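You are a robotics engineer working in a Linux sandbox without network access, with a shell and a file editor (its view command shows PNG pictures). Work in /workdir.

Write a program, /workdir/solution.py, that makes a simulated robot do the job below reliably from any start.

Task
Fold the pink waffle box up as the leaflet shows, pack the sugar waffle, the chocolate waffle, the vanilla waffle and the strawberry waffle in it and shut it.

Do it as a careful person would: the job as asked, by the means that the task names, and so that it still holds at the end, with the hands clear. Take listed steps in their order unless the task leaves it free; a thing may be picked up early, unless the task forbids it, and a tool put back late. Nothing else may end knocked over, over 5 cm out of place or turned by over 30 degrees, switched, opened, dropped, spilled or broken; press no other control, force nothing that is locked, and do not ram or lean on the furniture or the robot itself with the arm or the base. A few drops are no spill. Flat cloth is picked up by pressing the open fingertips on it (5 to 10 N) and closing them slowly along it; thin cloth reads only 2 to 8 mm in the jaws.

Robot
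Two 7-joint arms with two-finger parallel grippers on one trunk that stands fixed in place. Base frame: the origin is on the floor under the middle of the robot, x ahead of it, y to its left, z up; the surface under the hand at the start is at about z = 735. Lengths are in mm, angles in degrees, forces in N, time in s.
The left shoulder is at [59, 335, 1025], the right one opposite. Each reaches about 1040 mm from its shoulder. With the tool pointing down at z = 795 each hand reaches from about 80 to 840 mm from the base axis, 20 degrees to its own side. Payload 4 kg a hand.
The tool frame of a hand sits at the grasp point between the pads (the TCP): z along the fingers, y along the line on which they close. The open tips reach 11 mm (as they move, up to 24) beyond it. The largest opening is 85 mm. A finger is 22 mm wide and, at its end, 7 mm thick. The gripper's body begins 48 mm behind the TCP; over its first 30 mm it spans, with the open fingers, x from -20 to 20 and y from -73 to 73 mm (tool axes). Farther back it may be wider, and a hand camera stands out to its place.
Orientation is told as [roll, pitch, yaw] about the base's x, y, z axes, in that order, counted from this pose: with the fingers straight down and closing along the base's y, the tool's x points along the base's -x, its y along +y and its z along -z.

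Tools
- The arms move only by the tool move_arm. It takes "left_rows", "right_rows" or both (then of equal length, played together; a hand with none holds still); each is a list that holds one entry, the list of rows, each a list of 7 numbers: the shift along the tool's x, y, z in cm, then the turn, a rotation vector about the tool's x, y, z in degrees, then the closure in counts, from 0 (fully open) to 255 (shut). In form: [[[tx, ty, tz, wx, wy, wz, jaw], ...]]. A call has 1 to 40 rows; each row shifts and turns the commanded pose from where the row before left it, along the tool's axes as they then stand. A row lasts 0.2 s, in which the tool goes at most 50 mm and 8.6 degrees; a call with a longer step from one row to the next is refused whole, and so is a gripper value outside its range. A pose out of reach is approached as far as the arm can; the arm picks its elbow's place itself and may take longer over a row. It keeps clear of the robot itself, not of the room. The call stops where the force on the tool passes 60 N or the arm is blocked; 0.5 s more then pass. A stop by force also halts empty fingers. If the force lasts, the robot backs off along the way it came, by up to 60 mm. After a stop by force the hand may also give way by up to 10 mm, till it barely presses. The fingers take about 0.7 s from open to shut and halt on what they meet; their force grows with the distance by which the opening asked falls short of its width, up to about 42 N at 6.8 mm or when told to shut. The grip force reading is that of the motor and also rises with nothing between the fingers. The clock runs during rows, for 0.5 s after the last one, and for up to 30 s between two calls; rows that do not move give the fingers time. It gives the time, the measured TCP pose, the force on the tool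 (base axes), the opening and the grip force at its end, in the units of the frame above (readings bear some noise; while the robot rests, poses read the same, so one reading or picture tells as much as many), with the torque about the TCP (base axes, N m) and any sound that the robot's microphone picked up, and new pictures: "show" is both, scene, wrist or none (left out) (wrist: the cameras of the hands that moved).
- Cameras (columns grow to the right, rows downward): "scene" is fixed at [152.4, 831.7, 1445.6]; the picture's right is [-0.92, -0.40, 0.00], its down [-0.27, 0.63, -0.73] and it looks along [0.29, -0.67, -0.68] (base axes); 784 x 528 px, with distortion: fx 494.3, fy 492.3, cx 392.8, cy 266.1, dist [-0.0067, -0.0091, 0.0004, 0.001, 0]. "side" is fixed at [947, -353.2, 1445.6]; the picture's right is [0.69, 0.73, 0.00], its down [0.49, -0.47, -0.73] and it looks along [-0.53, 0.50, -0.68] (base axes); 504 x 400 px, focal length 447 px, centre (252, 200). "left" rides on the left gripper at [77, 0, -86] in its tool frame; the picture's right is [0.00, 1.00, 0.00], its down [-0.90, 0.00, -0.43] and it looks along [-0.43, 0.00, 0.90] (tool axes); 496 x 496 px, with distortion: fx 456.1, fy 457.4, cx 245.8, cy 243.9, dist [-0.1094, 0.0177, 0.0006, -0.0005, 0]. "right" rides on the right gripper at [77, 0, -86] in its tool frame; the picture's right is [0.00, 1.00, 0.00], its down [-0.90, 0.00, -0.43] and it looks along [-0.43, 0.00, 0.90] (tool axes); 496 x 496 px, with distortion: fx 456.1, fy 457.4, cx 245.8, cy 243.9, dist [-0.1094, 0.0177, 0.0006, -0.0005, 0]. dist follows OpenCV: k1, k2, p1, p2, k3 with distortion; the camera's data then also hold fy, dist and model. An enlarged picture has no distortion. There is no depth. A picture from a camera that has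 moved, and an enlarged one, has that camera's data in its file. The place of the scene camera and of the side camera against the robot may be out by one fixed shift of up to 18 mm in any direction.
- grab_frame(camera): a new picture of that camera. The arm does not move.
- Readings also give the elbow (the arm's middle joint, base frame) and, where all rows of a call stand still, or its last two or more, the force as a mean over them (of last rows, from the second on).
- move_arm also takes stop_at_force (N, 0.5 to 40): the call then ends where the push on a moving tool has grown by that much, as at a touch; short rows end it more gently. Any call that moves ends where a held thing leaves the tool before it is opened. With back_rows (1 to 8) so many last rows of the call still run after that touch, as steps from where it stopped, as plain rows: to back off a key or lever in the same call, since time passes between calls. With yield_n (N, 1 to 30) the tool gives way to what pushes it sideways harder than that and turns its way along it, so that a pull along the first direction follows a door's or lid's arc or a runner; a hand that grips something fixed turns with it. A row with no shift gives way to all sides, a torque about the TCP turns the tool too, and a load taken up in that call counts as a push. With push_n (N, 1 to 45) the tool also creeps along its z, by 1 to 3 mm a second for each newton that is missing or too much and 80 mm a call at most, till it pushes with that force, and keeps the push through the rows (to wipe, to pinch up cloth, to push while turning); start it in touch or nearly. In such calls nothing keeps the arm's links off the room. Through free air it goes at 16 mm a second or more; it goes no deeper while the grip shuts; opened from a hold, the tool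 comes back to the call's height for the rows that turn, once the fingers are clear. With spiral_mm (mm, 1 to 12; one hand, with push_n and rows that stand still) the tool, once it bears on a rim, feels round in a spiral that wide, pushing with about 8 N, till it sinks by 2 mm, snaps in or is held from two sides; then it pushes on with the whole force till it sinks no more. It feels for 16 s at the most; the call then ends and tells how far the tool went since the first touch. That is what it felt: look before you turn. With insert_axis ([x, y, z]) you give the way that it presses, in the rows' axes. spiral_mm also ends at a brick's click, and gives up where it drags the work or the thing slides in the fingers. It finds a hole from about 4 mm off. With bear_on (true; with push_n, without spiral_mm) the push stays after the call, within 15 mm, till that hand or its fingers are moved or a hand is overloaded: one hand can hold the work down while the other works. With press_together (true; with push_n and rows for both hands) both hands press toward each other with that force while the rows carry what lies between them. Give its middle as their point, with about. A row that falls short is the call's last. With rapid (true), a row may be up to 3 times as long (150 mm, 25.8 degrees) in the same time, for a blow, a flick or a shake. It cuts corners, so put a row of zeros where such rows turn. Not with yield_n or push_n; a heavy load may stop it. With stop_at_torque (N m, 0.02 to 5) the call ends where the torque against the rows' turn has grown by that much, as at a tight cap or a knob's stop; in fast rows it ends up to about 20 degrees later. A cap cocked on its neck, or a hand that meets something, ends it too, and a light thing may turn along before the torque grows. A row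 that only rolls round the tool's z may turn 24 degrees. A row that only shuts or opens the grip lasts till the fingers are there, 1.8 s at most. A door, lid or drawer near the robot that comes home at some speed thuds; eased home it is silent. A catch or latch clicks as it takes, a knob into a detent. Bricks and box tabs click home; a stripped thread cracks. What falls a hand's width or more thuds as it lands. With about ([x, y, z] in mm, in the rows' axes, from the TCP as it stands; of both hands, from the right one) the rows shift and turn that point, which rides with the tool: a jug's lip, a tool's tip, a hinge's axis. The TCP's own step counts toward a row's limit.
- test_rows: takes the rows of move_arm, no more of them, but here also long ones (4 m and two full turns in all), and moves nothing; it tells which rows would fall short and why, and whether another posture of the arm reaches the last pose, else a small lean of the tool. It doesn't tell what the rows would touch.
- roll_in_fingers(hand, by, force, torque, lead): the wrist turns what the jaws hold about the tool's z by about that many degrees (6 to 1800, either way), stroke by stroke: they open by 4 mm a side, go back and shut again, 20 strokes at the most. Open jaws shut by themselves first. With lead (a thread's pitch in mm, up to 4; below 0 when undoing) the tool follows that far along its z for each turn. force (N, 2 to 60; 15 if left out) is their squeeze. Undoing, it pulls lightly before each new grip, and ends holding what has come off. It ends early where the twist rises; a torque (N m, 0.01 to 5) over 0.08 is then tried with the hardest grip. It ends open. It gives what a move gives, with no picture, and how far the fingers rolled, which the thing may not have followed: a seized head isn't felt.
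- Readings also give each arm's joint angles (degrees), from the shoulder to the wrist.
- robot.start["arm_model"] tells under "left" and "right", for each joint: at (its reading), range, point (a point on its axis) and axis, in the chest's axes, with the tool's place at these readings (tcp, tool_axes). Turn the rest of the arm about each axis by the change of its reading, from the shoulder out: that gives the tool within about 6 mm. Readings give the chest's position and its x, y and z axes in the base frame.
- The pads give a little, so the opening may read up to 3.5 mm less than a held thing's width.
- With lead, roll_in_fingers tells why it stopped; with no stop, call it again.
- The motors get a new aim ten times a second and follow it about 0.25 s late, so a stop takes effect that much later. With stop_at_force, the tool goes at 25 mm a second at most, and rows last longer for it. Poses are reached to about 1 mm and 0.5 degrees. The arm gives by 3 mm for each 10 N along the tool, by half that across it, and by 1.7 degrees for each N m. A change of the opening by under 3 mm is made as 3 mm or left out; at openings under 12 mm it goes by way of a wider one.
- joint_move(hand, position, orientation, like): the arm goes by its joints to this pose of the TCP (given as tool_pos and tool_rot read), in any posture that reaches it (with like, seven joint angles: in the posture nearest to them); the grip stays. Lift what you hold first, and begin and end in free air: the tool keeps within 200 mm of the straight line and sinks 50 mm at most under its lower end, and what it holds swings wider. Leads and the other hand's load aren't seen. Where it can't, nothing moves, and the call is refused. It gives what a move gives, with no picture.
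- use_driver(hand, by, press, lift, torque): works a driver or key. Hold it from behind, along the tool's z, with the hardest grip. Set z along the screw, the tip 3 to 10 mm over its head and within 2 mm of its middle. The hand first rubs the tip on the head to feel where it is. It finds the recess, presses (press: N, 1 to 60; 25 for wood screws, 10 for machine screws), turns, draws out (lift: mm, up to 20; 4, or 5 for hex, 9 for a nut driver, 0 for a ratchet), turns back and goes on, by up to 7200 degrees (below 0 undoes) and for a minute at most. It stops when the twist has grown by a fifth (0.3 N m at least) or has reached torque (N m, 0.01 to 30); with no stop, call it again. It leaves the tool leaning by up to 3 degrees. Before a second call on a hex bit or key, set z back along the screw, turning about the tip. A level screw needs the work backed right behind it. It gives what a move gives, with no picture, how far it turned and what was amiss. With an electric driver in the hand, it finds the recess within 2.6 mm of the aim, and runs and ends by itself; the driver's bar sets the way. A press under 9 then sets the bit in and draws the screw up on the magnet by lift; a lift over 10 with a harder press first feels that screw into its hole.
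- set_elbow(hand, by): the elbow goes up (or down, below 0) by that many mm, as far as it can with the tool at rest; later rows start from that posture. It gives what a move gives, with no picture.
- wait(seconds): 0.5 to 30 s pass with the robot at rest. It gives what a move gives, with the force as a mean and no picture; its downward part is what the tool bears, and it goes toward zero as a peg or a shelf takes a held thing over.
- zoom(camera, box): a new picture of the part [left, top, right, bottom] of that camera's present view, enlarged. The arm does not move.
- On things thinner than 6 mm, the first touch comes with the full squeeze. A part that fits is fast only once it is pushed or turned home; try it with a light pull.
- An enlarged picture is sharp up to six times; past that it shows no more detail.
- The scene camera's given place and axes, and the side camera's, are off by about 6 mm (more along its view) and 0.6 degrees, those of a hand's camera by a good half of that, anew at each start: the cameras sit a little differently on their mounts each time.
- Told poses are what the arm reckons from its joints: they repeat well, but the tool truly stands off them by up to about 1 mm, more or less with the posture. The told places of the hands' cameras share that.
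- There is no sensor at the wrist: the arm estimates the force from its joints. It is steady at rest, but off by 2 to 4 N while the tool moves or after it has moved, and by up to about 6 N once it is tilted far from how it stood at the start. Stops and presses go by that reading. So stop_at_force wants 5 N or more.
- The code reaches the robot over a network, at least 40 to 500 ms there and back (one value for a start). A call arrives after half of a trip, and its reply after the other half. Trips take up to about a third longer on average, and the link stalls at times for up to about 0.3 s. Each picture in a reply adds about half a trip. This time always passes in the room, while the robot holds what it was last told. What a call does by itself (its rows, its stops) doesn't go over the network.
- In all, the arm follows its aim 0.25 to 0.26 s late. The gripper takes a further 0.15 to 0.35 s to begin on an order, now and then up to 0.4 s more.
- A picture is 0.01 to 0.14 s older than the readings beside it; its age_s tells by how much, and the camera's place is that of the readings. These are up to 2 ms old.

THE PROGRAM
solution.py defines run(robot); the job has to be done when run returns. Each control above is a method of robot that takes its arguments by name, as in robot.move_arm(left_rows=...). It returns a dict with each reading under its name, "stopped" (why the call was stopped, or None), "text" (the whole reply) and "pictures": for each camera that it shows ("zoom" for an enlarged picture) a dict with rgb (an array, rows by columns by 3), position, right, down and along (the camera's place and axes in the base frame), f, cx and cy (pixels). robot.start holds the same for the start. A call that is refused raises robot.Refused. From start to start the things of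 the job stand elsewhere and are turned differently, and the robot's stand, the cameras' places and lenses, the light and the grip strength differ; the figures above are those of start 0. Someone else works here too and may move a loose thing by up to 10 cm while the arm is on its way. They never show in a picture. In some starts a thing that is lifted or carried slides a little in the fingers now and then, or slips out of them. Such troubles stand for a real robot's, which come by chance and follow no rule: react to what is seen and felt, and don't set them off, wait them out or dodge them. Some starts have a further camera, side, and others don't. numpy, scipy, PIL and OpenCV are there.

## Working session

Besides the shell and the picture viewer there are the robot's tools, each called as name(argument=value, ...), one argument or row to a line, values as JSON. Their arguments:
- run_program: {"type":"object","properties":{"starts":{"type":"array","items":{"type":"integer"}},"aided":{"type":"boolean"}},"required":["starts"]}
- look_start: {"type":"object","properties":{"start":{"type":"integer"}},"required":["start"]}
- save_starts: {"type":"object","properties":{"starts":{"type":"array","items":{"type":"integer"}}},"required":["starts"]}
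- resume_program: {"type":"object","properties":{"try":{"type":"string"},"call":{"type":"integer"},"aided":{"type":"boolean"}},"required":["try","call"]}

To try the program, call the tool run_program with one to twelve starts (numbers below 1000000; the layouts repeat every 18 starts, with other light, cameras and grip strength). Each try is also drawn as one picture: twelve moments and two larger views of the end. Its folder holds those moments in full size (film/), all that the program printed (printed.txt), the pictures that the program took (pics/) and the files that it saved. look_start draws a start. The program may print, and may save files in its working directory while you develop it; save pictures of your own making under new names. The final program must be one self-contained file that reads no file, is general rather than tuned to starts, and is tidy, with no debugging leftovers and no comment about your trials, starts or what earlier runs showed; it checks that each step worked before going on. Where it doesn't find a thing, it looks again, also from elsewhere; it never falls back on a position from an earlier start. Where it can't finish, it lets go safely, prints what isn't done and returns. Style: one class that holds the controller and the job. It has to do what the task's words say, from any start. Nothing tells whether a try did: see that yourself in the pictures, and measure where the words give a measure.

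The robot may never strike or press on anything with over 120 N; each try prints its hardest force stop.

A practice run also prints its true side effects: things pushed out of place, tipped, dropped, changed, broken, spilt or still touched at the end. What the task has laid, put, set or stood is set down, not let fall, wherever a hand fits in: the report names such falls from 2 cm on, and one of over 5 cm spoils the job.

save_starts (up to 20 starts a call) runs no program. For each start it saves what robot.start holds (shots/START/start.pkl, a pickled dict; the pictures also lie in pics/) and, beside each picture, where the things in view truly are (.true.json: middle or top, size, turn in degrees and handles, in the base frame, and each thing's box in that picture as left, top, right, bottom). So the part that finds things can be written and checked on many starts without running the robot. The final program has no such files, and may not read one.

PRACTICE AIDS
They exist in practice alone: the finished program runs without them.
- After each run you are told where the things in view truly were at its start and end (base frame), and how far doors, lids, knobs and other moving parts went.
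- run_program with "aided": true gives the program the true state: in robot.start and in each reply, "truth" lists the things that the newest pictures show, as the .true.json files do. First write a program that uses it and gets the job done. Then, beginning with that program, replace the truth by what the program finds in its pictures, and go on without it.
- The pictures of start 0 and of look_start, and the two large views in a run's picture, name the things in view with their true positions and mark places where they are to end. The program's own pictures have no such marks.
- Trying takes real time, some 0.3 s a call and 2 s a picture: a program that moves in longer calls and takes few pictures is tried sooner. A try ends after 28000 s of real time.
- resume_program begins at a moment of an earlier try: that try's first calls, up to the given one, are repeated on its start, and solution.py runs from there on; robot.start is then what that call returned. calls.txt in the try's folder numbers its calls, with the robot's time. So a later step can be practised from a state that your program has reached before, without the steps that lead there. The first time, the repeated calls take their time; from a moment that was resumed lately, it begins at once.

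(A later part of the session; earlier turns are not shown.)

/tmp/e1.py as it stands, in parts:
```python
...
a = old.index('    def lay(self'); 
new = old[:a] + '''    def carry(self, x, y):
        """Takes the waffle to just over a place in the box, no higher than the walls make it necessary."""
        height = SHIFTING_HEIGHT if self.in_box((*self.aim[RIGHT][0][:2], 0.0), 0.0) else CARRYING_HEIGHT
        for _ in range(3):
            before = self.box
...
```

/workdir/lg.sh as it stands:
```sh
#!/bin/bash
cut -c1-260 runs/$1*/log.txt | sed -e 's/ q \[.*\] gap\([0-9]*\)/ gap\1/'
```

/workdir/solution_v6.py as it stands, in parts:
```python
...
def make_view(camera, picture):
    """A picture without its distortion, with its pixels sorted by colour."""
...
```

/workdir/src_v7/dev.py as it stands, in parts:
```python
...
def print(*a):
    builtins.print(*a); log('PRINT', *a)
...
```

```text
truly, at the start (base frame, mm): pink waffle box middle [405.0, 115.0, 736.0], turned 18.0 degrees; sugar waffle middle [406.0, -247.0, 749.0], turned 75.0 degrees; pink waffle box inside top [404.0, 116.0, 737.0], turned 18.0 degrees; chocolate waffle middle [334.0, -225.0, 749.0], turned 70.0 degrees; vanilla waffle middle [373.0, -356.0, 749.0], turned 72.0 degrees; strawberry waffle middle [300.0, -334.0, 749.0], turned 76.0 degrees; pink waffle box front wall middle [440.0, 10.0, 736.0], turned to -0.0 degrees (shut 90.0, open 0.0); pink waffle box wall top middle [448.0, -15.0, 736.0], turned to -0.0 degrees (shut 90.0, open 0.0); pink waffle box inner wall middle [456.0, -41.0, 736.0], turned to -0.0 degrees (shut 90.0, open 0.0); pink waffle box right front ear middle [564.0, 50.0, 736.0], turned to -0.0 degrees (shut 90.0, open 0.0); pink waffle box right side middle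 [529.0, 156.0, 736.0], turned to 0.0 degrees (shut 90.0, open 0.0); pink waffle box left front ear middle [316.0, -32.0, 736.0], turned to -0.0 degrees (shut 90.0, open 0.0); pink waffle box left side middle [281.0, 74.0, 736.0], turned to 0.0 degrees (shut 90.0, open 0.0); pink waffle box back wall middle [370.0, 219.0, 736.0], turned to -0.0 degrees (shut 90.0, open 0.0); waffle box leaflet middle [731.0, -22.0, 868.0], turned -93.0 degrees; pink waffle box right back ear middle [494.0, 260.0, 736.0], turned to 0.0 degrees (shut 90.0, open 0.0)
truly, at the end (base frame, mm): pink waffle box inside top [488.0, 52.0, 737.0], turned 0.0 degrees; pink waffle box wall top middle [488.0, -32.0, 785.0], turned to 83.2 degrees (shut 90.0, open 0.0); pink waffle box front wall middle [488.0, -35.0, 761.0], turned to 89.5 degrees (shut 90.0, open 0.0); pink waffle box inner wall middle [488.0, -29.0, 762.0], turned to 96.0 degrees (shut 90.0, open 0.0); pink waffle box lid flap middle [488.0, -25.0, 758.0], turned to 85.1 degrees (shut 90.0, open 0.0); pink waffle box lid middle [488.0, 57.0, 782.0], turned to 94.7 degrees (shut 90.0, open 0.0); pink waffle box left lid wing middle [386.0, 55.0, 762.0], turned to 90.4 degrees (shut 90.0, open 0.0); pink waffle box right lid wing middle [591.0, 54.0, 762.0], turned to 89.6 degrees (shut 90.0, open 0.0); pink waffle box back wall middle [489.0, 138.0, 761.0], turned to 87.6 degrees (shut 90.0, open 0.0); pink waffle box left side middle [382.0, 51.0, 761.0], turned to 89.6 degrees (shut 90.0, open 0.0); pink waffle box right side middle [595.0, 51.0, 761.0], turned to 89.6 degrees (shut 90.0, open 0.0); waffle box leaflet middle [731.0, -22.0, 868.0], turned -93.0 degrees; waffle tray middle [353.0, -290.0, 741.0], turned -17.0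 degrees
truly, parts that move: pink waffle box front wall turns from 90 (shut) to 0 (open) degrees: -0 at the start, -0 to 90.8 on the way, 89.5 at the end; pink waffle box wall top turns from 90 (shut) to 0 (open) degrees: -0 at the start, -0 to 99.5 on the way, 83.2 at the end; pink waffle box inner wall turns from 90 (shut) to 0 (open) degrees: -0 at the start, -0 to 108.7 on the way, 96 at the end; pink waffle box right front ear turns from 90 (shut) to 0 (open) degrees: -0 at the start, -7.9 to 146.7 on the way, 89.6 at the end; pink waffle box right side turns from 90 (shut) to 0 (open) degrees: 0 at the start, 0 to 139.6 on the way, 89.6 at the end; pink waffle box left front ear turns from 90 (shut) to 0 (open) degrees: -0 at the start, -9.3 to 148.3 on the way, 89.6 at the end; pink waffle box left side turns from 90 (shut) to 0 (open) degrees: 0 at the start, 0 to 140.3 on the way, 89.6 at the end; pink waffle box back wall turns from 90 (shut) to 0 (open) degrees: -0 at the start, -0 to 90.8 on the way, 87.6 at the end
ALL DONE, clicks 2

start 4067: the program ran to its end; ended at 794 s after 452 calls; force stops 0; side effects: none; picture: runs/079_start4067/film.png
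truly, at the start (base frame, mm): pink waffle box middle [367.0, 151.0, 736.0], turned -17.0 degrees; sugar waffle middle [414.0, -273.0, 749.0], turned -31.0 degrees; pink waffle box inside top [367.0, 153.0, 737.0], turned -17.0 degrees; chocolate waffle middle [455.0, -210.0, 749.0], turned -36.0 degrees; vanilla waffle middle [318.0, -211.0, 749.0], turned -34.0 degrees; strawberry waffle middle [360.0, -147.0, 749.0], turned -30.0 degrees; pink waffle box right side middle [492.0, 113.0, 736.0], turned to 0.0 degrees (shut 90.0, open 0.0); pink waffle box right back ear middle [523.0, 218.0, 736.0], turned to 0.0 degrees (shut 90.0, open 0.0); waffle box leaflet middle [735.0, 184.0, 868.0], turned -79.0 degrees; pink waffle box right front ear middle [459.0, 6.0, 736.0], turned to -0.0 degrees (shut 90.0, open 0.0); pink waffle box back wall middle [399.0, 257.0, 736.0], turned to -0.0 degrees (shut 90.0, open 0.0); pink waffle box right lid wing middle [547.0, 326.0, 736.0], turned to 0.0 degrees (shut 90.0, open 0.0); pink waffle box front wall middle [335.0, 46.0, 736.0], turned to -0.0 degrees (shut 90.0, open 0.0); pink waffle box lid middle [430.0, 358.0, 736.0], turned to 0.0 degrees (shut 90.0, open 0.0); pink waffle box wall top middle [327.0, 20.0, 736.0], turned to -0.0 degrees (shut 90.0, open 0.0); pink waffle box inner wall middle [319.0, -5.0, 736.0], turned to -0.0 degrees (shut 90.0, open 0.0)
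truly, at the end (base frame, mm): pink waffle box inside top [492.0, 7.0, 737.0], turned 12.0 degrees; pink waffle box wall top middle [510.0, -76.0, 785.0], turned to 83.1 degrees (shut 90.0, open 0.0); pink waffle box front wall middle [510.0, -78.0, 761.0], turned to 89.5 degrees (shut 90.0, open 0.0); pink waffle box inner wall middle [509.0, -72.0, 762.0], turned to 96.0 degrees (shut 90.0, open 0.0); pink waffle box lid flap middle [508.0, -68.0, 758.0], turned to 85.1 degrees (shut 90.0, open 0.0); pink waffle box lid middle [491.0, 12.0, 782.0], turned to 94.7 degrees (shut 90.0, open 0.0); pink waffle box left lid wing middle [391.0, -13.0, 762.0], turned to 89.3 degrees (shut 90.0, open 0.0); pink waffle box right lid wing middle [591.0, 31.0, 762.0], turned to 90.5 degrees (shut 90.0, open 0.0); pink waffle box left side middle [388.0, -17.0, 761.0], turned to 89.6 degrees (shut 90.0, open 0.0); pink waffle box right side middle [596.0, 28.0, 761.0], turned to 90.6 degrees (shut 90.0, open 0.0); pink waffle box back wall middle [474.0, 90.0, 761.0], turned to 87.6 degrees (shut 90.0, open 0.0); waffle tray middle [387.0, -210.0, 741.0], turned -123.0 degrees; waffle box leaflet middle [735.0, 184.0, 868.0], turned -79.0 degrees
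truly, parts that move: pink waffle box right side turns from 90 (shut) to 0 (open) degrees: 0 at the start, 0 to 139.2 on the way, 90.6 at the end; pink waffle box right back ear turns from 90 (shut) to 0 (open) degrees: 0 at the start, -6.9 to 147.5 on the way, 89.5 at the end; pink waffle box right front ear turns from 90 (shut) to 0 (open) degrees: -0 at the start, -6.9 to 146.6 on the way, 89.6 at the end; pink waffle box back wall turns from 90 (shut) to 0 (open) degrees: -0 at the start, -0 to 91 on the way, 87.6 at the end; pink waffle box right lid wing turns from 90 (shut) to 0 (open) degrees: 0 at the start, 0 to 154 on the way, 90.5 at the end; pink waffle box front wall turns from 90 (shut) to 0 (open) degrees: -0 at the start, -0 to 90.7 on the way, 89.5 at the end; pink waffle box lid turns from 90 (shut) to 0 (open) degrees: 0 at the start, -0.9 to 94.7 on the way, 94.7 at the end; pink waffle box wall top turns from 90 (shut) to 0 (open) degrees: -0 at the start, -0 to 99.8 on the way, 83.1 at the end
ALL DONE, clicks 2

start 4074: the program ran to its end; ended at 775 s after 449 calls; force stops 0; side effects: none; picture: runs/079_start4074/film.png
truly, at the start (base frame, mm): pink waffle box middle [450.0, 194.0, 736.0], turned -23.0 degrees; sugar waffle middle [549.0, -71.0, 749.0], turned 112.0 degrees; pink waffle box inside top [450.0, 195.0, 737.0], turned -23.0 degrees; chocolate waffle middle [478.0, -97.0, 749.0], turned 107.0 degrees; vanilla waffle middle [589.0, -178.0, 749.0], turned 109.0 degrees; strawberry waffle middle [518.0, -204.0, 749.0], turned 113.0 degrees; waffle tray middle [533.0, -138.0, 741.0], turned 20.0 degrees; pink waffle box front wall middle [407.0, 92.0, 736.0], turned to -0.0 degrees (shut 90.0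, open 0.0); pink waffle box wall top middle [396.0, 67.0, 736.0], turned to -0.0 degrees (shut 90.0, open 0.0); pink waffle box left side middle [330.0, 245.0, 736.0], turned to 0.0 degrees (shut 90.0, open 0.0); pink waffle box inner wall middle [386.0, 43.0, 736.0], turned to 0.0 degrees (shut 90.0, open 0.0); pink waffle box back wall middle [493.0, 295.0, 736.0], turned to -0.0 degrees (shut 90.0, open 0.0); pink waffle box left front ear middle [286.0, 142.0, 736.0], turned to -0.0 degrees (shut 90.0, open 0.0); pink waffle box right side middle [570.0, 143.0, 736.0], turned to 0.0 degrees (shut 90.0, open 0.0); pink waffle box right front ear middle [526.0, 40.0, 736.0], turned to -0.0 degrees (shut 90.0, open 0.0); pink waffle box left back ear middle [373.0, 345.0, 736.0], turned to 0.0 degrees (shut 90.0, open 0.0)
truly, at the end (base frame, mm): pink waffle box middle [477.0, 121.0, 736.0], turned -2.0 degrees; pink waffle box inside top [477.0, 123.0, 737.0], turned -2.0 degrees; pink waffle box wall top middle [473.0, 38.0, 785.0], turned to 84.0 degrees (shut 90.0, open 0.0); pink waffle box front wall middle [473.0, 35.0, 761.0], turned to 89.4 degrees (shut 90.0, open 0.0); pink waffle box inner wall middle [473.0, 41.0, 762.0], turned to 95.1 degrees (shut 90.0, open 0.0); pink waffle box lid flap middle [474.0, 45.0, 758.0], turned to 85.1 degrees (shut 90.0, open 0.0); pink waffle box lid middle [477.0, 127.0, 782.0], turned to 94.7 degrees (shut 90.0, open 0.0); pink waffle box left lid wing middle [375.0, 129.0, 762.0], turned to 90.2 degrees (shut 90.0, open 0.0); pink waffle box right lid wing middle [579.0, 121.0, 762.0], turned to 90.0 degrees (shut 90.0, open 0.0); pink waffle box left side middle [370.0, 125.0, 761.0], turned to 89.6 degrees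 (shut 90.0, open 0.0); pink waffle box right side middle [583.0, 117.0, 761.0], turned to 89.8 degrees (shut 90.0, open 0.0); pink waffle box back wall middle [480.0, 208.0, 761.0], turned to 87.6 degrees (shut 90.0, open 0.0); waffle tray middle [533.0, -138.0, 741.0], turned 20.0 degrees; waffle box leaflet middle [830.0, 238.0, 868.0], turned -94.0 degrees
truly, parts that move: pink waffle box front wall turns from 90 (shut) to 0 (open) degrees: -0 at the start, -0 to 90.8 on the way, 89.4 at the end; pink waffle box wall top turns from 90 (shut) to 0 (open) degrees: -0 at the start, -0 to 99.6 on the way, 84 at the end; pink waffle box left side turns from 90 (shut) to 0 (open) degrees: 0 at the start, 0 to 140.1 on the way, 89.6 at the end; pink waffle box inner wall turns from 90 (shut) to 0 (open) degrees: 0 at the start, 0 to 108.3 on the way, 95.1 at the end; pink waffle box back wall turns from 90 (shut) to 0 (open) degrees: -0 at the start, -0 to 91 on the way, 87.6 at the end; pink waffle box left front ear turns from 90 (shut) to 0 (open) degrees: -0 at the start, -8.8 to 147.6 on the way, 89.6 at the end; pink waffle box right side turns from 90 (shut) to 0 (open) degrees: 0 at the start, 0 to 139.3 on the way, 89.8 at the end; pink waffle box right front ear turns from 90 (shut) to 0 (open) degrees: -0 at the start, -7.3 to 145.1 on the way, 89.6 at the end
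ALL DONE, clicks 2

start 4099: the program ran to its end; ended at 821 s after 476 calls; force stops 0; side effects: none; picture: runs/079_start4099/film.png
truly, at the start (base frame, mm): pink waffle box middle [428.0, 208.0, 736.0], turned 12.0 degrees; sugar waffle middle [447.0, -195.0, 749.0], turned -66.0 degrees; pink waffle box inside top [428.0, 209.0, 737.0], turned 12.0 degrees; chocolate waffle middle [517.0, -167.0, 749.0], turned -71.0 degrees; vanilla waffle middle [405.0, -89.0, 749.0], turned -69.0 degrees; strawberry waffle middle [475.0, -61.0, 749.0], turned -65.0 degrees; waffle tray middle [461.0, -128.0, 741.0], turned -158.0 degrees; pink waffle box right side middle [556.0, 235.0, 736.0], turned to 0.0 degrees (shut 90.0, open 0.0); pink waffle box right back ear middle [533.0, 342.0, 736.0], turned to 0.0 degrees (shut 90.0, open 0.0); pink waffle box back wall middle [406.0, 316.0, 736.0], turned to -0.0 degrees (shut 90.0, open 0.0); pink waffle box front wall middle [451.0, 100.0, 736.0], turned to -0.0 degrees (shut 90.0, open 0.0); pink waffle box right front ear middle [579.0, 125.0, 736.0], turned to -0.0 degrees (shut 90.0, open 0.0); pink waffle box wall top middle [457.0, 74.0, 736.0], turned to -0.0 degrees (shut 90.0, open 0.0); pink waffle box inner wall middle [462.0, 48.0, 736.0], turned to -0.0 degrees (shut 90.0, open 0.0); pink waffle box left side middle [301.0, 181.0, 736.0], turned to 0.0 degrees (shut 90.0, open 0.0); pink waffle box lid middle [384.0, 419.0, 736.0], turned to 0.0 degrees (shut 90.0, open 0.0)
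truly, at the end (base frame, mm): pink waffle box middle [479.0, 123.0, 736.0], turned -3.0 degrees; pink waffle box inside top [479.0, 125.0, 737.0], turned -3.0 degrees; pink waffle box wall top middle [475.0, 40.0, 785.0], turned to 83.0 degrees (shut 90.0, open 0.0); pink waffle box front wall middle [475.0, 37.0, 761.0], turned to 89.5 degrees (shut 90.0, open 0.0); pink waffle box inner wall middle [476.0, 44.0, 762.0], turned to 96.1 degrees (shut 90.0, open 0.0); pink waffle box lid flap middle [476.0, 48.0, 758.0], turned to 85.1 degrees (shut 90.0, open 0.0); pink waffle box lid middle [480.0, 129.0, 782.0], turned to 94.7 degrees (shut 90.0, open 0.0); pink waffle box left lid wing middle [378.0, 132.0, 762.0], turned to 90.7 degrees (shut 90.0, open 0.0); pink waffle box right lid wing middle [582.0, 122.0, 762.0], turned to 88.1 degrees (shut 90.0, open 0.0); pink waffle box left side middle [373.0, 128.0, 761.0], turned to 89.6 degrees (shut 90.0, open 0.0); pink waffle box right side middle [585.0, 118.0, 761.0], turned to 90.5 degrees (shut 90.0, open 0.0); pink waffle box back wall middle [483.0, 210.0, 761.0], turned to 87.6 degrees (shut 90.0, open 0.0); waffle tray middle [461.0, -128.0, 741.0], turned -158.0 degrees; waffle box leaflet middle [786.0, 79.0, 868.0], turned -86.0 degrees
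truly, parts that move: pink waffle box right side turns from 90 (shut) to 0 (open) degrees: 0 at the start, 0 to 138.7 on the way, 90.5 at the end; pink waffle box right back ear turns from 90 (shut) to 0 (open) degrees: 0 at the start, -6 to 147.8 on the way, 89.5 at the end; pink waffle box back wall turns from 90 (shut) to 0 (open) degrees: -0 at the start, -0 to 91.1 on the way, 87.6 at the end; pink waffle box front wall turns from 90 (shut) to 0 (open) degrees: -0 at the start, -0 to 90.8 on the way, 89.5 at the end; pink waffle box right front ear turns from 90 (shut) to 0 (open) degrees: -0 at the start, -6 to 145.8 on the way, 89.6 at the end; pink waffle box wall top turns from 90 (shut) to 0 (open) degrees: -0 at the start, -0 to 99.4 on the way, 83 at the end; pink waffle box inner wall turns from 90 (shut) to 0 (open) degrees: -0 at the start, -0 to 107.8 on the way, 96.1 at the end; pink waffle box left side turns from 90 (shut) to 0 (open) degrees: 0 at the start, 0 to 138.9 on the way, 89.6 at the end
Trying again: a waffle has slipped out of the fingers.
ALL DONE, clicks 2

start 4104: the program ran to its end; ended at 764 s after 485 calls; force stops 0; side effects: none; picture: runs/079_start4104/film.png
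truly, at the start (base frame, mm): pink waffle box middle [414.0, 246.0, 736.0], turned -14.0 degrees; sugar waffle middle [491.0, -229.0, 749.0], turned -38.0 degrees; pink waffle box inside top [414.0, 248.0, 737.0], turned -14.0 degrees; chocolate waffle middle [540.0, -171.0, 749.0], turned -43.0 degrees; vanilla waffle middle [404.0, -156.0, 749.0], turned -41.0 degrees; strawberry waffle middle [452.0, -98.0, 749.0], turned -37.0 degrees; pink waffle box right back ear middle [567.0, 320.0, 736.0], turned to 0.0 degrees (shut 90.0, open 0.0); pink waffle box right side middle [541.0, 214.0, 736.0], turned to 0.0 degrees (shut 90.0, open 0.0); pink waffle box back wall middle [441.0, 353.0, 736.0], turned to -0.0 degrees (shut 90.0, open 0.0); pink waffle box right lid wing middle [585.0, 429.0, 736.0], turned to 0.0 degrees (shut 90.0, open 0.0); pink waffle box lid middle [467.0, 455.0, 736.0], turned to 0.0 degrees (shut 90.0, open 0.0); pink waffle box right front ear middle [513.0, 106.0, 736.0], turned to -0.0 degrees (shut 90.0, open 0.0); waffle tray middle [472.0, -164.0, 741.0], turned -130.0 degrees; waffle box leaflet middle [789.0, 128.0, 868.0], turned -86.0 degrees; pink waffle box front wall middle [387.0, 140.0, 736.0], turned to -0.0 degrees (shut 90.0, open 0.0); pink waffle box left back ear middle [314.0, 384.0, 736.0], turned to 0.0 degrees (shut 90.0, open 0.0)
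truly, at the end (base frame, mm): pink waffle box inside top [477.0, 108.0, 737.0], turned -3.0 degrees; pink waffle box wall top middle [472.0, 24.0, 785.0], turned to 83.5 degrees (shut 90.0, open 0.0); pink waffle box front wall middle [472.0, 21.0, 761.0], turned to 89.4 degrees (shut 90.0, open 0.0); pink waffle box inner wall middle [472.0, 27.0, 762.0], turned to 95.6 degrees (shut 90.0, open 0.0); pink waffle box lid flap middle [472.0, 31.0, 759.0], turned to 85.5 degrees (shut 90.0, open 0.0); pink waffle box lid middle [477.0, 113.0, 782.0], turned to 94.3 degrees (shut 90.0, open 0.0); pink waffle box left lid wing middle [375.0, 116.0, 763.0], turned to 91.5 degrees (shut 90.0, open 0.0); pink waffle box right lid wing middle [579.0, 104.0, 763.0], turned to 89.8 degrees (shut 90.0, open 0.0); pink waffle box left side middle [371.0, 113.0, 761.0], turned to 89.5 degrees (shut 90.0, open 0.0); pink waffle box right side middle [583.0, 101.0, 761.0], turned to 90.2 degrees (shut 90.0, open 0.0); pink waffle box back wall middle [482.0, 193.0, 761.0], turned to 87.6 degrees (shut 90.0, open 0.0); waffle tray middle [472.0, -164.0, 741.0], turned -130.0 degrees; waffle box leaflet middle [789.0, 128.0, 868.0], turned -86.0 degrees
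truly, parts that move: pink waffle box right back ear turns from 90 (shut) to 0 (open) degrees: 0 at the start, -4.9 to 148.8 on the way, 89.5 at the end; pink waffle box right side turns from 90 (shut) to 0 (open) degrees: 0 at the start, 0 to 138.2 on the way, 90.2 at the end; pink waffle box back wall turns from 90 (shut) to 0 (open) degrees: -0 at the start, -0 to 91 on the way, 87.6 at the end; pink waffle box right lid wing turns from 90 (shut) to 0 (open) degrees: 0 at the start, 0 to 152.7 on the way, 89.8 at the end; pink waffle box lid turns from 90 (shut) to 0 (open) degrees: 0 at the start, -0.8 to 94.3 on the way, 94.3 at the end; pink waffle box right front ear turns from 90 (shut) to 0 (open) degrees: -0 at the start, -5 to 145.5 on the way, 89.6 at the end; pink waffle box front wall turns from 90 (shut) to 0 (open) degrees: -0 at the start, -0 to 90.7 on the way, 89.4 at the end; pink waffle box left back ear turns from 90 (shut) to 0 (open) degrees: 0 at the start, -8.4 to 148.5 on the way, 89.5 at the end
Trying again: a waffle has slipped out of the fingers.
ALL DONE, clicks 2

start 3017: the program ran to its end; ended at 917 s after 456 calls; force stops 0; side effects: none; picture: runs/079_start3017/film.png
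truly, at the start (base frame, mm): pink waffle box middle [405.0, 115.0, 736.0], turned 18.0 degrees; sugar waffle middle [406.0, -247.0, 749.0], turned 75.0 degrees; pink waffle box inside top [404.0, 116.0, 737.0], turned 18.0 degrees; chocolate waffle middle [334.0, -225.0, 749.0], turned 70.0 degrees; vanilla waffle middle [373.0, -356.0, 749.0], turned 72.0 degrees; strawberry waffle middle [300.0, -334.0, 749.0], turned 76.0 degrees; pink waffle box front wall middle [440.0, 10.0, 736.0], turned to -0.0 degrees (shut 90.0, open 0.0); pink waffle box wall top middle [448.0, -15.0, 736.0], turned to -0.0 degrees (shut 90.0, open 0.0); pink waffle box right side middle [529.0, 156.0, 736.0], turned to 0.0 degrees (shut 90.0, open 0.0); pink waffle box right front ear middle [564.0, 50.0, 736.0], turned to -0.0 degrees (shut 90.0, open 0.0); pink waffle box inner wall middle [456.0, -41.0, 736.0], turned to -0.0 degrees (shut 90.0, open 0.0); waffle tray middle [353.0, -290.0, 741.0], turned -17.0 degrees; pink waffle box back wall middle [370.0, 219.0, 736.0], turned to -0.0 degrees (shut 90.0, open 0.0); pink waffle box left side middle [281.0, 74.0, 736.0], turned to 0.0 degrees (shut 90.0, open 0.0); pink waffle box left front ear middle [316.0, -32.0, 736.0], turned to -0.0 degrees (shut 90.0, open 0.0); pink waffle box right back ear middle [494.0, 260.0, 736.0], turned to 0.0 degrees (shut 90.0, open 0.0)
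truly, at the end (base frame, mm): pink waffle box inside top [488.0, 51.0, 737.0], turned 0.0 degrees; pink waffle box wall top middle [488.0, -33.0, 785.0], turned to 83.4 degrees (shut 90.0, open 0.0); pink waffle box front wall middle [488.0, -36.0, 761.0], turned to 89.5 degrees (shut 90.0, open 0.0); pink waffle box inner wall middle [488.0, -30.0, 762.0], turned to 95.7 degrees (shut 90.0, open 0.0); pink waffle box lid flap middle [488.0, -26.0, 758.0], turned to 85.1 degrees (shut 90.0, open 0.0); pink waffle box lid middle [488.0, 56.0, 782.0], turned to 94.7 degrees (shut 90.0, open 0.0); pink waffle box left lid wing middle [386.0, 54.0, 762.0], turned to 88.9 degrees (shut 90.0, open 0.0); pink waffle box right lid wing middle [591.0, 53.0, 762.0], turned to 89.4 degrees (shut 90.0, open 0.0); pink waffle box left side middle [382.0, 50.0, 761.0], turned to 89.6 degrees (shut 90.0, open 0.0); pink waffle box right side middle [594.0, 50.0, 761.0], turned to 90.4 degrees (shut 90.0, open 0.0); pink waffle box back wall middle [489.0, 137.0, 761.0], turned to 87.6 degrees (shut 90.0, open 0.0); waffle box leaflet middle [731.0, -22.0, 868.0], turned -93.0 degrees; waffle tray middle [353.0, -290.0, 741.0], turned -17.0 degrees
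truly, parts that move: pink waffle box front wall turns from 90 (shut) to 0 (open) degrees: -0 at the start, -0 to 90.8 on the way, 89.5 at the end; pink waffle box wall top turns from 90 (shut) to 0 (open) degrees: -0 at the start, -0 to 99.9 on the way, 83.4 at the end; pink waffle box right side turns from 90 (shut) to 0 (open) degrees: 0 at the start, 0 to 139.5 on the way, 90.4 at the end; pink waffle box right front ear turns from 90 (shut) to 0 (open) degrees: -0 at the start, -0.7 to 149 on the way, 89.6 at the end; pink waffle box inner wall turns from 90 (shut) to 0 (open) degrees: -0 at the start, -0 to 107.7 on the way, 95.7 at the end; pink waffle box back wall turns from 90 (shut) to 0 (open) degrees: -0 at the start, -0.3 to 90.9 on the way, 87.6 at the end; pink waffle box left side turns from 90 (shut) to 0 (open) degrees: 0 at the start, 0 to 138.5 on the way, 89.6 at the end; pink waffle box left front ear turns from 90 (shut) to 0 (open) degrees: -0 at the start, -5.6 to 149.3 on the way, 89.6 at the end
ALL DONE, clicks 2
```

```bash
cd /workdir; ./lg.sh 079_start4034 | grep -E "tray|leaflet|DRAG|STEP|PRINT|STOP|reach|^==" | cut -c1-210 | tail -22; python3 - <<'EOF'
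import sys
import solution_v6 as S, json,glob,cv2,numpy as np
def load(f):
    d=json.load(open(f)); d['rgb']=cv2.imread(f[:-4]+'png')[...,::-1]; return d
fs=sorted(glob.glob('runs/079_start4034/pics/*[a-z].json')); fs=[f for f in fs if 'true' not in f]
print([f.split('/')[-1][:-5] for f in fs[:13]])
ims=[]
for f in [fs[i] for i in (0,1,2,3,4,5,6)]:
    v=S.make_view('x',load(f)); im=v['rgb'].copy(); o=im.copy(); o[v['white']]=(0,255,255); o[v['wood']]=(0,160,0)
    ims.append(np.vstack([cv2.resize(x,(220,220)) for x in (im,o)]))
cv2.imwrite('/tmp/a.png',np.hstack(ims)[...,::-1])
EOF
```

```text
    waffle tray [ 485.8 -169.7  245.8] true ([483.0, -174.0], 66.0)
    waffle box leaflet None true ([783.0, 182.0], -90.0)
    waffle tray [ 485.3 -168.7  246. ] true ([483.0, -174.0], 66.0)
    waffle box leaflet [ 96. 280. -30.] true ([783.0, 182.0], -90.0)
== #40 survey ok=True box [399.7 254.5   9. ] err [-0.6  0.9 -0. ] len 2760 wood [0 0 0 0]  cpu0.5
STEP far wall box [399.7 254.5   9. ] margin [-233.4]
== #45 far wall ok=True box [399.6 254.4   9. ] err [-0.6  0.8  0. ] len 2715 wood [0 0 0 0]  cpu0.5
== #52 far wall ok=True box [399.7 254.6   9. ] err [-0.5  0.8 -0.1] len 2595 wood [0 0 0 0]  cpu0.5
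== #65 far wall ok=True box [398.8 254.2   9. ] err [-1.   0.9  0. ] len 2330 wood [0 0 0 0] fwa=81/82.3 cpu0.6
    waffle box leaflet [ -0.7 200.   -3.9] true ([783.0, 182.0], -90.0)
DRAG ['left', 106.3, 0.0, 90.0, 14.0] [398.8 254.2   9. ] -> [480. 380.  -3.]
== #71 near wall ok=True box [398.4 254.1   9. ] err [-1.4  0.9 -0.2] len 1975 wood [0 0 0 0]  cpu0.5
== #80 near wall ok=True box [480.8 379.7  -3.1] err [-0.2  1.2  0. ] len 2960 wood [0 0 0 1]  cpu0.5
STEP near wall box [480.8 379.7  -3.1] margin [-208.7]
     > right hand out of reach, approached as far as the arm can: row 6 (row 6: joint 4 at its end (1 is at the shoulder); short by 19.0 mm and 2.0 degrees)
PRINT Trying again: the right hand did not get to its place.
     > right hand out of reach, approached as far as the arm can: row 1 (row 1: joint 4 at its end (1 is at the shoulder); short by 22.0 mm and 0.0 degrees)
PRINT TROUBLE the right hand did not get to its place
['000_left', '000_right', '000_scene', '000_side', '003_left', '004_right', '007_left', '009_left', '013_scene', '014_right', '015_left', '016_side', '018_right']
```

View /tmp/a.png

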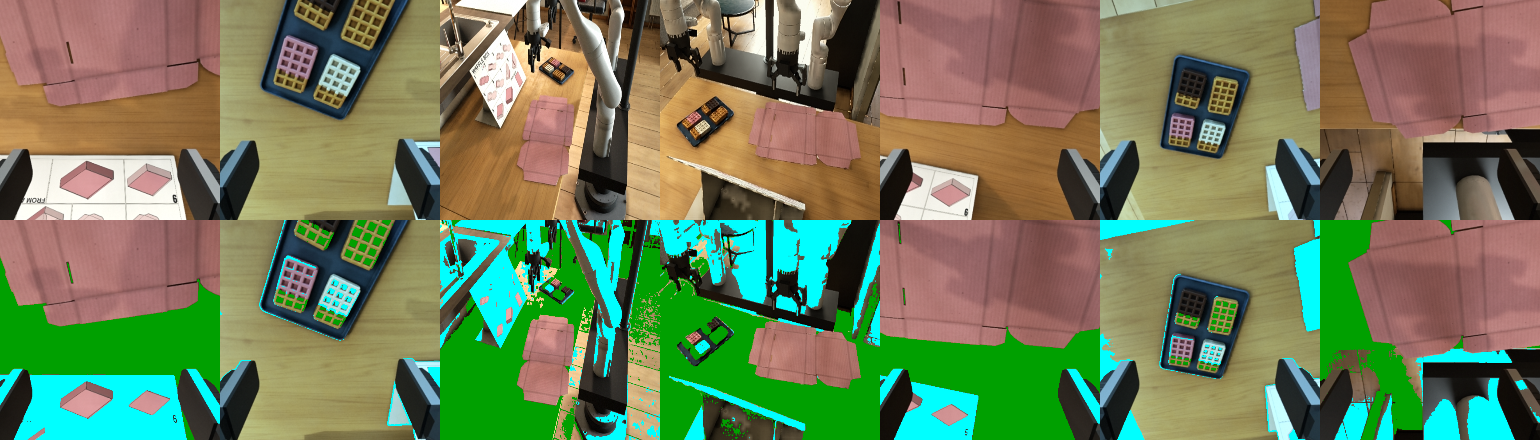

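```bash
cd /workdir && wc -l src/*.py && cat src/a_head.py
```

```text
  277 src/a_head.py
  181 src/b_arm.py
  251 src/c_see.py
  175 src/d_fold.py
  138 src/dev.py
  100 src/e_lid.py
  137 src/f_pack.py
  163 src/g_job.py
   18 src/z_run.py
 1440 total
"""Folds a roll-front waffle box from its flat blank, packs four waffles in it and shuts it.

Box frame: origin on the table under the middle of the box's floor, y from the front wall to the lid,
x across and away from the robot, z up. A pose on the table is (x, y, yaw).
Lengths are in mm, angles in degrees, forces in N.
"""
import re

import cv2
import numpy as np
from scipy.optimize import least_squares
from scipy.spatial.transform import Rotation

LEFT, RIGHT = "left", "right"
ACROSS, UP = np.array([1.0, 0.0, 0.0]), np.array([0.0, 0.0, 1.0])
TOOL_DOWN = np.diag([-1.0, 1.0, -1.0])
TABLE = 735.0

# The arms and their grippers.
FULL_OPENING = 85.0
PAD_HALF_WIDTH, PAD_THICKNESS = 11.0, 6.5
GIVE_SIDEWAYS, GIVE_DOWN = 0.7, 0.6
WRIST_TO_TCP, SHORTEST_REACH, LONGEST_REACH = 309.5, 252.0, 700.0
PRESSING_REACH, PRESSING_MOMENT = 835.0, 25000.0
MIDDLE_YAW = {LEFT: 120.0, RIGHT: -100.0}

# How far the mount of a fixed camera and that of a hand's camera may be off: shifts, then turns.
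MOUNT_DOUBT = (np.array([6.0, 6.0, 8.0, 0.3, 0.3, 0.3]), np.array([1.5, 1.5, 2.0, 0.15, 0.15, 0.15]))

# The card's colour shows this far beyond its edges.
FRINGE = 1.7

# The blank, measured between the middles of its creases.
CARD = 2.0
HALF_X, HALF_Y = 106.3, 85.5
WALL, RIM, INNER = 48.5, 5.7, 45.5
EAR_Y = 82.7
LID, LID_HALF_X, WING, FLAP = 161.5, 102.0, 38.5, 40.0
LID_Y = HALF_Y + WALL


def strip(root, end, length):
    """The outline of a panel with these half widths at its crease and at its end."""
    return np.array([(-root, 0.0), (root, 0.0), (end, length), (-end, length)])


FRONT_EAR = np.array([(1.2, 0.0), (45.6, 0.0), (45.6, 40.0), (35.2, 58.3), (1.2, 58.3)])
BACK_EAR = np.array([(1.2, 0.0), (45.6, 0.0), (45.6, 37.0), (35.6, 54.6), (1.2, 54.6)])
WING_OUTLINE = np.array([(4.5, 0.0), (157.0, 0.0), (139.6, 39.8), (51.5, 39.8), (34.0, 31.0), (19.5, 20.3), (10.0, 10.0)])

# Each panel: the one it hangs on, its crease's place and heading there, and its outline (x along the crease).
# The floor and the back wall hang on the crease between them, and their angles count from the table.
PANELS = {
    "floor": (None, (0.0, HALF_Y), 180.0, strip(HALF_X, HALF_X, 2 * HALF_Y)),
    "far wall": ("floor", (-HALF_X, HALF_Y), 90.0, strip(EAR_Y, EAR_Y, 47.7)),
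    "near wall": ("floor", (HALF_X, HALF_Y), -90.0, strip(EAR_Y, EAR_Y, 47.7)),
    "far front ear": ("far wall", (EAR_Y, 0.0), -90.0, FRONT_EAR * (-1, 1)),
    "far back ear": ("far wall", (-EAR_Y, 0.0), 90.0, BACK_EAR),
    "near front ear": ("near wall", (-EAR_Y, 0.0), 90.0, FRONT_EAR),
    "near back ear": ("near wall", (EAR_Y, 0.0), -90.0, BACK_EAR * (-1, 1)),
    "front wall": ("floor", (0.0, 2 * HALF_Y), 0.0, strip(105.5, 105.5, WALL)),
    "rim": ("front wall", (0.0, WALL), 0.0, strip(102.5, 102.5, RIM)),
    "inner wall": ("rim", (0.0, RIM), 0.0, strip(102.5, 100.3, INNER + 0.5)),
    "back wall": (None, (0.0, HALF_Y), 0.0, strip(105.5, 105.5, WALL)),
    "lid": ("back wall", (0.0, WALL), 0.0, strip(LID_HALF_X, LID_HALF_X, LID)),
    "far wing": ("lid", (LID_HALF_X, 0.0), -90.0, WING_OUTLINE * (-1, 1)),
    "near wing": ("lid", (-LID_HALF_X, 0.0), 90.0, WING_OUTLINE),
    "flap": ("lid", (0.0, LID), 0.0, strip(96.3, 85.2, FLAP + 0.7)),
}

# The least, the usual and the greatest angles of an open box that rests on its lid, and of one that stands on its floor.
ON_LID = {"floor": (25.0, 38.0, 70.0), "back wall": (-10.0, 0.0, 10.0)}
ON_FLOOR = {"floor": (-10.0, 0.0, 10.0), "back wall": (25.0, 36.0, 70.0)}

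# The other things: half sizes, and the leaflet's face from the middle of its foot.
TRAY = np.array([85.0, 125.0, 12.0])
WAFFLE = np.array([42.0, 27.5, 20.0])
POCKET_PITCH = np.array([15.6, 16.3])
LEAFLET_HALF_WIDTH, LEAFLET_SLOPE = 210.0, 0.506

# How the waffles' ridges look: their lightness against the lightest part, their redness and their yellowness.
FLAVOURS = {"sugar": (0.88, 0.47, 0.8), "chocolate": (0.52, 0.48, 0.34),
            "vanilla": (0.84, 0.12, 0.2), "strawberry": (0.88, 0.56, 0.02)}

# Where each waffle goes in the box, and how the hand leans there so that its knuckles clear the nearest wall.
BEDS = {"sugar": (47.5, 40.0, -3.0), "chocolate": (-47.5, 40.0, -3.0),
        "vanilla": (47.5, -27.0, 6.0), "strawberry": (-47.5, -27.0, 6.0)}

# The fingertips' heights with a waffle, and the grip that holds it without leaving a dent.
CARRYING_HEIGHT, SHIFTING_HEIGHT, LOWEST_HEIGHT = 70.0, 45.0, 7.0
GRIP_OPENING, EMPTY_GRIP, LIGHT_GRIP = 49.6, 0.5, (1.3, 6.5)

# How far from a waffle's middle the walls must be for the fingers to get down beside it.
FINGER_ROOM = np.array([12.0, 46.0, 0.0])

# Where the box is taken to slide it. The first of these panels that stands higher than its angle decides:
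# that angle, the hand, its place in the box frame, its yaw, and the fingertips' height.
HANDLES = {"floor": (20.0, LEFT, HALF_X, 72.0, 270.0, 34.0), "back wall": (20.0, RIGHT, 0.0, RIM / 2 - HALF_Y, 0.0, 26.0),
           "far wall": (60.0, LEFT, HALF_X, 0.0, 90.0, 14.0), "near wall": (60.0, LEFT, -HALF_X, 0.0, 90.0, 14.0)}

# The outermost places of the hands in each step: hand, fingertips in the box frame, yaw, lean toward +y, opening.
STATIONS = {
    "far wall": [(RIGHT, -70, 0, 2, -90, -20, 85), (LEFT, 176, 0, 0, 0, 0, 70), (LEFT, 110, 0, 14, 90, 0, 45)],
    "near wall": [(RIGHT, 30, 0, 2, -90, -20, 85), (LEFT, -176, 0, 0, 0, 0, 70)],
    "back ears": [(RIGHT, 0, -35, 2, -90, -20, 85), (LEFT, 141, 123, 17, 90, 0, 22), (LEFT, -141, 123, 17, 90, 0, 22)],
    "front ears": [(RIGHT, 141, -123, 17, -90, -12, 22), (RIGHT, -141, -123, 17, -90, 0, 22)],
    "front wall": [(RIGHT, 0, -206, 0, -90, 0, 60), (RIGHT, 0, -60, 9, 0, 0, 40), (LEFT, 110, 0, 14, 90, 0, 45)],
    "back wall": [(LEFT, 106, 60, 20, 270, -43, 30), (LEFT, 106, 105, 26, 270, 47, 0), (RIGHT, 0, 82, 121, -90, -35, 85)],
    "far wing": [(RIGHT, -62, 219, 2, -90, -36, 85), (LEFT, 162, 229, 0, 0, 0, 55), (LEFT, 110, 72, 34, 270, 0, 45)],
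    "near wing": [(RIGHT, 25, 219, 2, -90, -36, 85), (LEFT, -162, 229, 0, 0, 0, 55)],
    "flap": [(RIGHT, 0, 195, 2, -90, -36, 85), (LEFT, 0, 356, 0, 270, 0, 70)],
    "setting upright": [(LEFT, 106, 78, 32, 270, 29, 30), (LEFT, 106, 60, 20, 270, -10, 30)],
    "packing": [(RIGHT, 46, 40, 12, 0, 0, 58), (RIGHT, -46, -27, 16, 0, 0, 58)],
    "lid": [(LEFT, 0, 348, 45, 180, 33, 76), (LEFT, 0, 55, 26, 180, 33, 76)],
}
# The steps that are best done at one place, with the pose of the box that suits the arms best.
STAGES = [(("far wall", "near wall", "back ears", "front ears", "front wall", "back wall"), (480.0, 220.0, 0.0)),
          (("far wing", "near wing", "flap", "setting upright", "packing", "lid"), (480.0, 50.0, 0.0))]


def sin(angle):
    return np.sin(np.radians(angle))


def cos(angle):
    return np.cos(np.radians(angle))


def turn(axis, angle):
    """The matrix of a turn about an axis."""
    return cv2.Rodrigues(np.radians(angle) * np.asarray(axis, float))[0]


def wrap(angle, period=360.0):
    return (angle + period / 2) % period - period / 2


def attitude(yaw, lean_x=0.0, lean_y=0.0):
    """Tool axes for fingers that point down, with the wrist leaning toward +x and +y."""
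    return turn([-lean_y, lean_x, 0.0], 1.0) @ turn(UP, yaw) @ TOOL_DOWN


def attitude_of(axes):
    """The yaw and the two leans that give these tool axes."""
    back = -axes[:, 2]
    lean = np.degrees(np.arccos(np.clip(back[2], -1, 1))) * back[:2] / max(np.hypot(*back[:2]), 1e-9)
    upright = turn([lean[1], -lean[0], 0.0], 1.0) @ axes @ TOOL_DOWN
    return np.array([np.degrees(np.arctan2(upright[1, 0], upright[0, 0])), *lean])


def tip_reach(opening):
    """How far the fingertips stand beyond the TCP."""
    return 23.7 - 0.94 * (56.96 - np.sqrt(57.15 ** 2 - (opening / 2 - 4.7) ** 2))


def hand_corners(opening):
    """The outermost points of a hand and its camera, in the tool frame."""
    tip, knuckle = tip_reach(opening), opening / 2 + 33.0
    half = np.array([(11, opening / 2 + PAD_THICKNESS, tip), (-11, opening / 2 + PAD_THICKNESS, tip),
                     (20, knuckle, tip - 37), (-20, knuckle, tip - 37), (20, max(knuckle, 62), -45), (-20, max(knuckle, 62), -45),
                     (-55, 20, -104), (99, 17, -85), (78, 47, -140)])
    return np.vstack([half, half * (1, -1, 1)])


def placed(poses, points):
    """Points of a thing in the base frame, for one pose of it or for an array of poses."""
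    x, y, yaw = np.moveaxis(np.asarray(poses, float)[..., None], -2, 0)
    u, v, w = np.asarray(points, float).T
    return np.stack([x + u * cos(yaw) - v * sin(yaw), y + u * sin(yaw) + v * cos(yaw), TABLE + w + 0 * x], -1)


def within(pose, points):
    """Points of the base frame in the frame of a thing."""
    return (points - [pose[0], pose[1], TABLE]) @ turn(UP, pose[2])


def on_tray(tray, pose):
    """Whether a pose lies within the tray's outline."""
    return bool(np.all(np.abs(within(tray, np.array([*pose[:2], TABLE]))[:2]) < TRAY[:2]))


def grid(*axes):
    """All combinations of these values, one to a row."""
    return np.stack(np.meshgrid(*axes, indexing="ij"), -1).reshape(-1, len(axes))


def steps(reach, step):
    return np.arange(-(reach // step), reach // step + 1) * step


def panel_frames(angles):
    """The axes and the origin of each panel in the box frame, with the creases at these angles."""
    frames = {None: (np.eye(3), CARD / 2 * UP)}
    for name, (parent, crease, heading, _) in PANELS.items():
        axes, origin = frames[parent]
        frames[name] = axes @ turn(UP, heading) @ turn(ACROSS, angles[name]), origin + axes[:, :2] @ crease
    return np.array([frames[name][0] for name in PANELS]), np.array([frames[name][1] for name in PANELS])


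def folded(angles, panels, points):
    """Points, each given in the frame of its panel, in the box frame."""
    axes, origins = panel_frames(angles)
    return np.einsum("nij,nj->ni", axes[panels], points) + origins[panels]


def edge_points(spacing):
    """Points along the panels' outlines: their panels, places and directions."""
    rows = []
    for panel, (*_, outline) in enumerate(PANELS.values()):
        for start, end in zip(outline, np.roll(outline, -1, 0)):
            length = np.linalg.norm(end - start)
            rows += [(panel, *(start + (end - start) * (i + 0.5) / (length // spacing)), 0.0, *(end - start) / length, 0.0)
                     for i in range(int(length // spacing))]
    rows = np.array(rows)
    return rows[:, 0].astype(int), rows[:, 1:4], rows[:, 4:]


# ---------------------------------------------------------------- pictures

def make_view(camera, picture):
    """A picture without its distortion, with its pixels sorted by colour."""
    lens = np.array([[picture["f"], 0, picture["cx"]], [0, picture.get("fy", picture["f"]), picture["cy"]], [0, 0, 1]], float)
    rgb = cv2.undistort(np.ascontiguousarray(picture["rgb"]), lens, np.array(picture.get("dist", np.zeros(5)), float))
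    red, green, blue = np.moveaxis(cv2.GaussianBlur(rgb.astype(np.float32), (0, 0), 0.8) + 4.0, -1, 0)
    redness, yellowness = np.log(red / green), np.log(green / blue)
    return {"camera": camera, "lens": lens, "rgb": rgb, "redness": redness, "yellowness": yellowness, "light": green,
            "position": np.array(picture["position"], float),
            "axes": np.array([picture["right"], picture["down"], picture["along"]], float),
            "pink": (redness > 0.24) & (yellowness < 0.3) & (red > 40),
            "wood": (redness > 0.18) & (yellowness > 0.36) & (red > 40),
            "blue": (redness < -0.03) & (yellowness < 0.05) & (green > 15) & (green < 90),
            "white": (np.abs(redness) < 0.17) & (yellowness < 0.3) & (green > 95)}


def on_hand(view):
    return view["camera"] in (LEFT, RIGHT)


def in_camera(view, mount, points):
    """Points in a camera's axes, given its mount's error: a shift and a rotation vector."""
    return ((points - view["position"]) @ view["axes"].T - mount[:3]) @ turn(mount[3:], 1.0)


def to_pixels(view, points):
    """Where points, given in a camera's axes, show in its picture."""
    depth = np.where(points[..., 2:] > 10.0, points[..., 2:], 1e-3)
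    return points[..., :2] / depth * view["lens"].diagonal()[:2] + view["lens"][:2, 2]


def sample(image, pixels):
    """The picture's values at these pixels, interpolated; zero outside it."""
    flat = np.clip(pixels.reshape(-1, 2), -9, 9999).astype(np.float32)
    flat = np.vstack([flat, np.zeros((1000 - len(flat) % 1000, 2), np.float32)]).reshape(-1, 1000, 2)
    values = cv2.remap(image.astype(np.float32), flat, None, cv2.INTER_LINEAR)
    return values.ravel()[:pixels.size // 2].reshape(pixels.shape[:-1])


def silhouette(view, polygons):
    """The pixels that polygons, given in a camera's axes, cover."""
    mask = np.zeros(view["pink"].shape, np.uint8)
    for polygon in polygons:
        corners = []
        for start, end in zip(polygon, np.roll(polygon, -1, 0)):
            if start[2] > 15.0:
                corners.append(start)
            if (start[2] > 15.0) != (end[2] > 15.0):
                corners.append(start + (end - start) * (15.0 - start[2]) / (end[2] - start[2]))
        if corners:
            cv2.fillPoly(mask, [np.round(to_pixels(view, np.array(corners)) * 8).astype(np.int32)], 1, shift=3)
    return mask


def soften(misses, scale):
    """Residuals whose squares grow slowly beyond this scale, so that false matches count little."""
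    return np.sign(misses) * scale * np.sqrt(np.log1p((misses / scale) ** 2))
```

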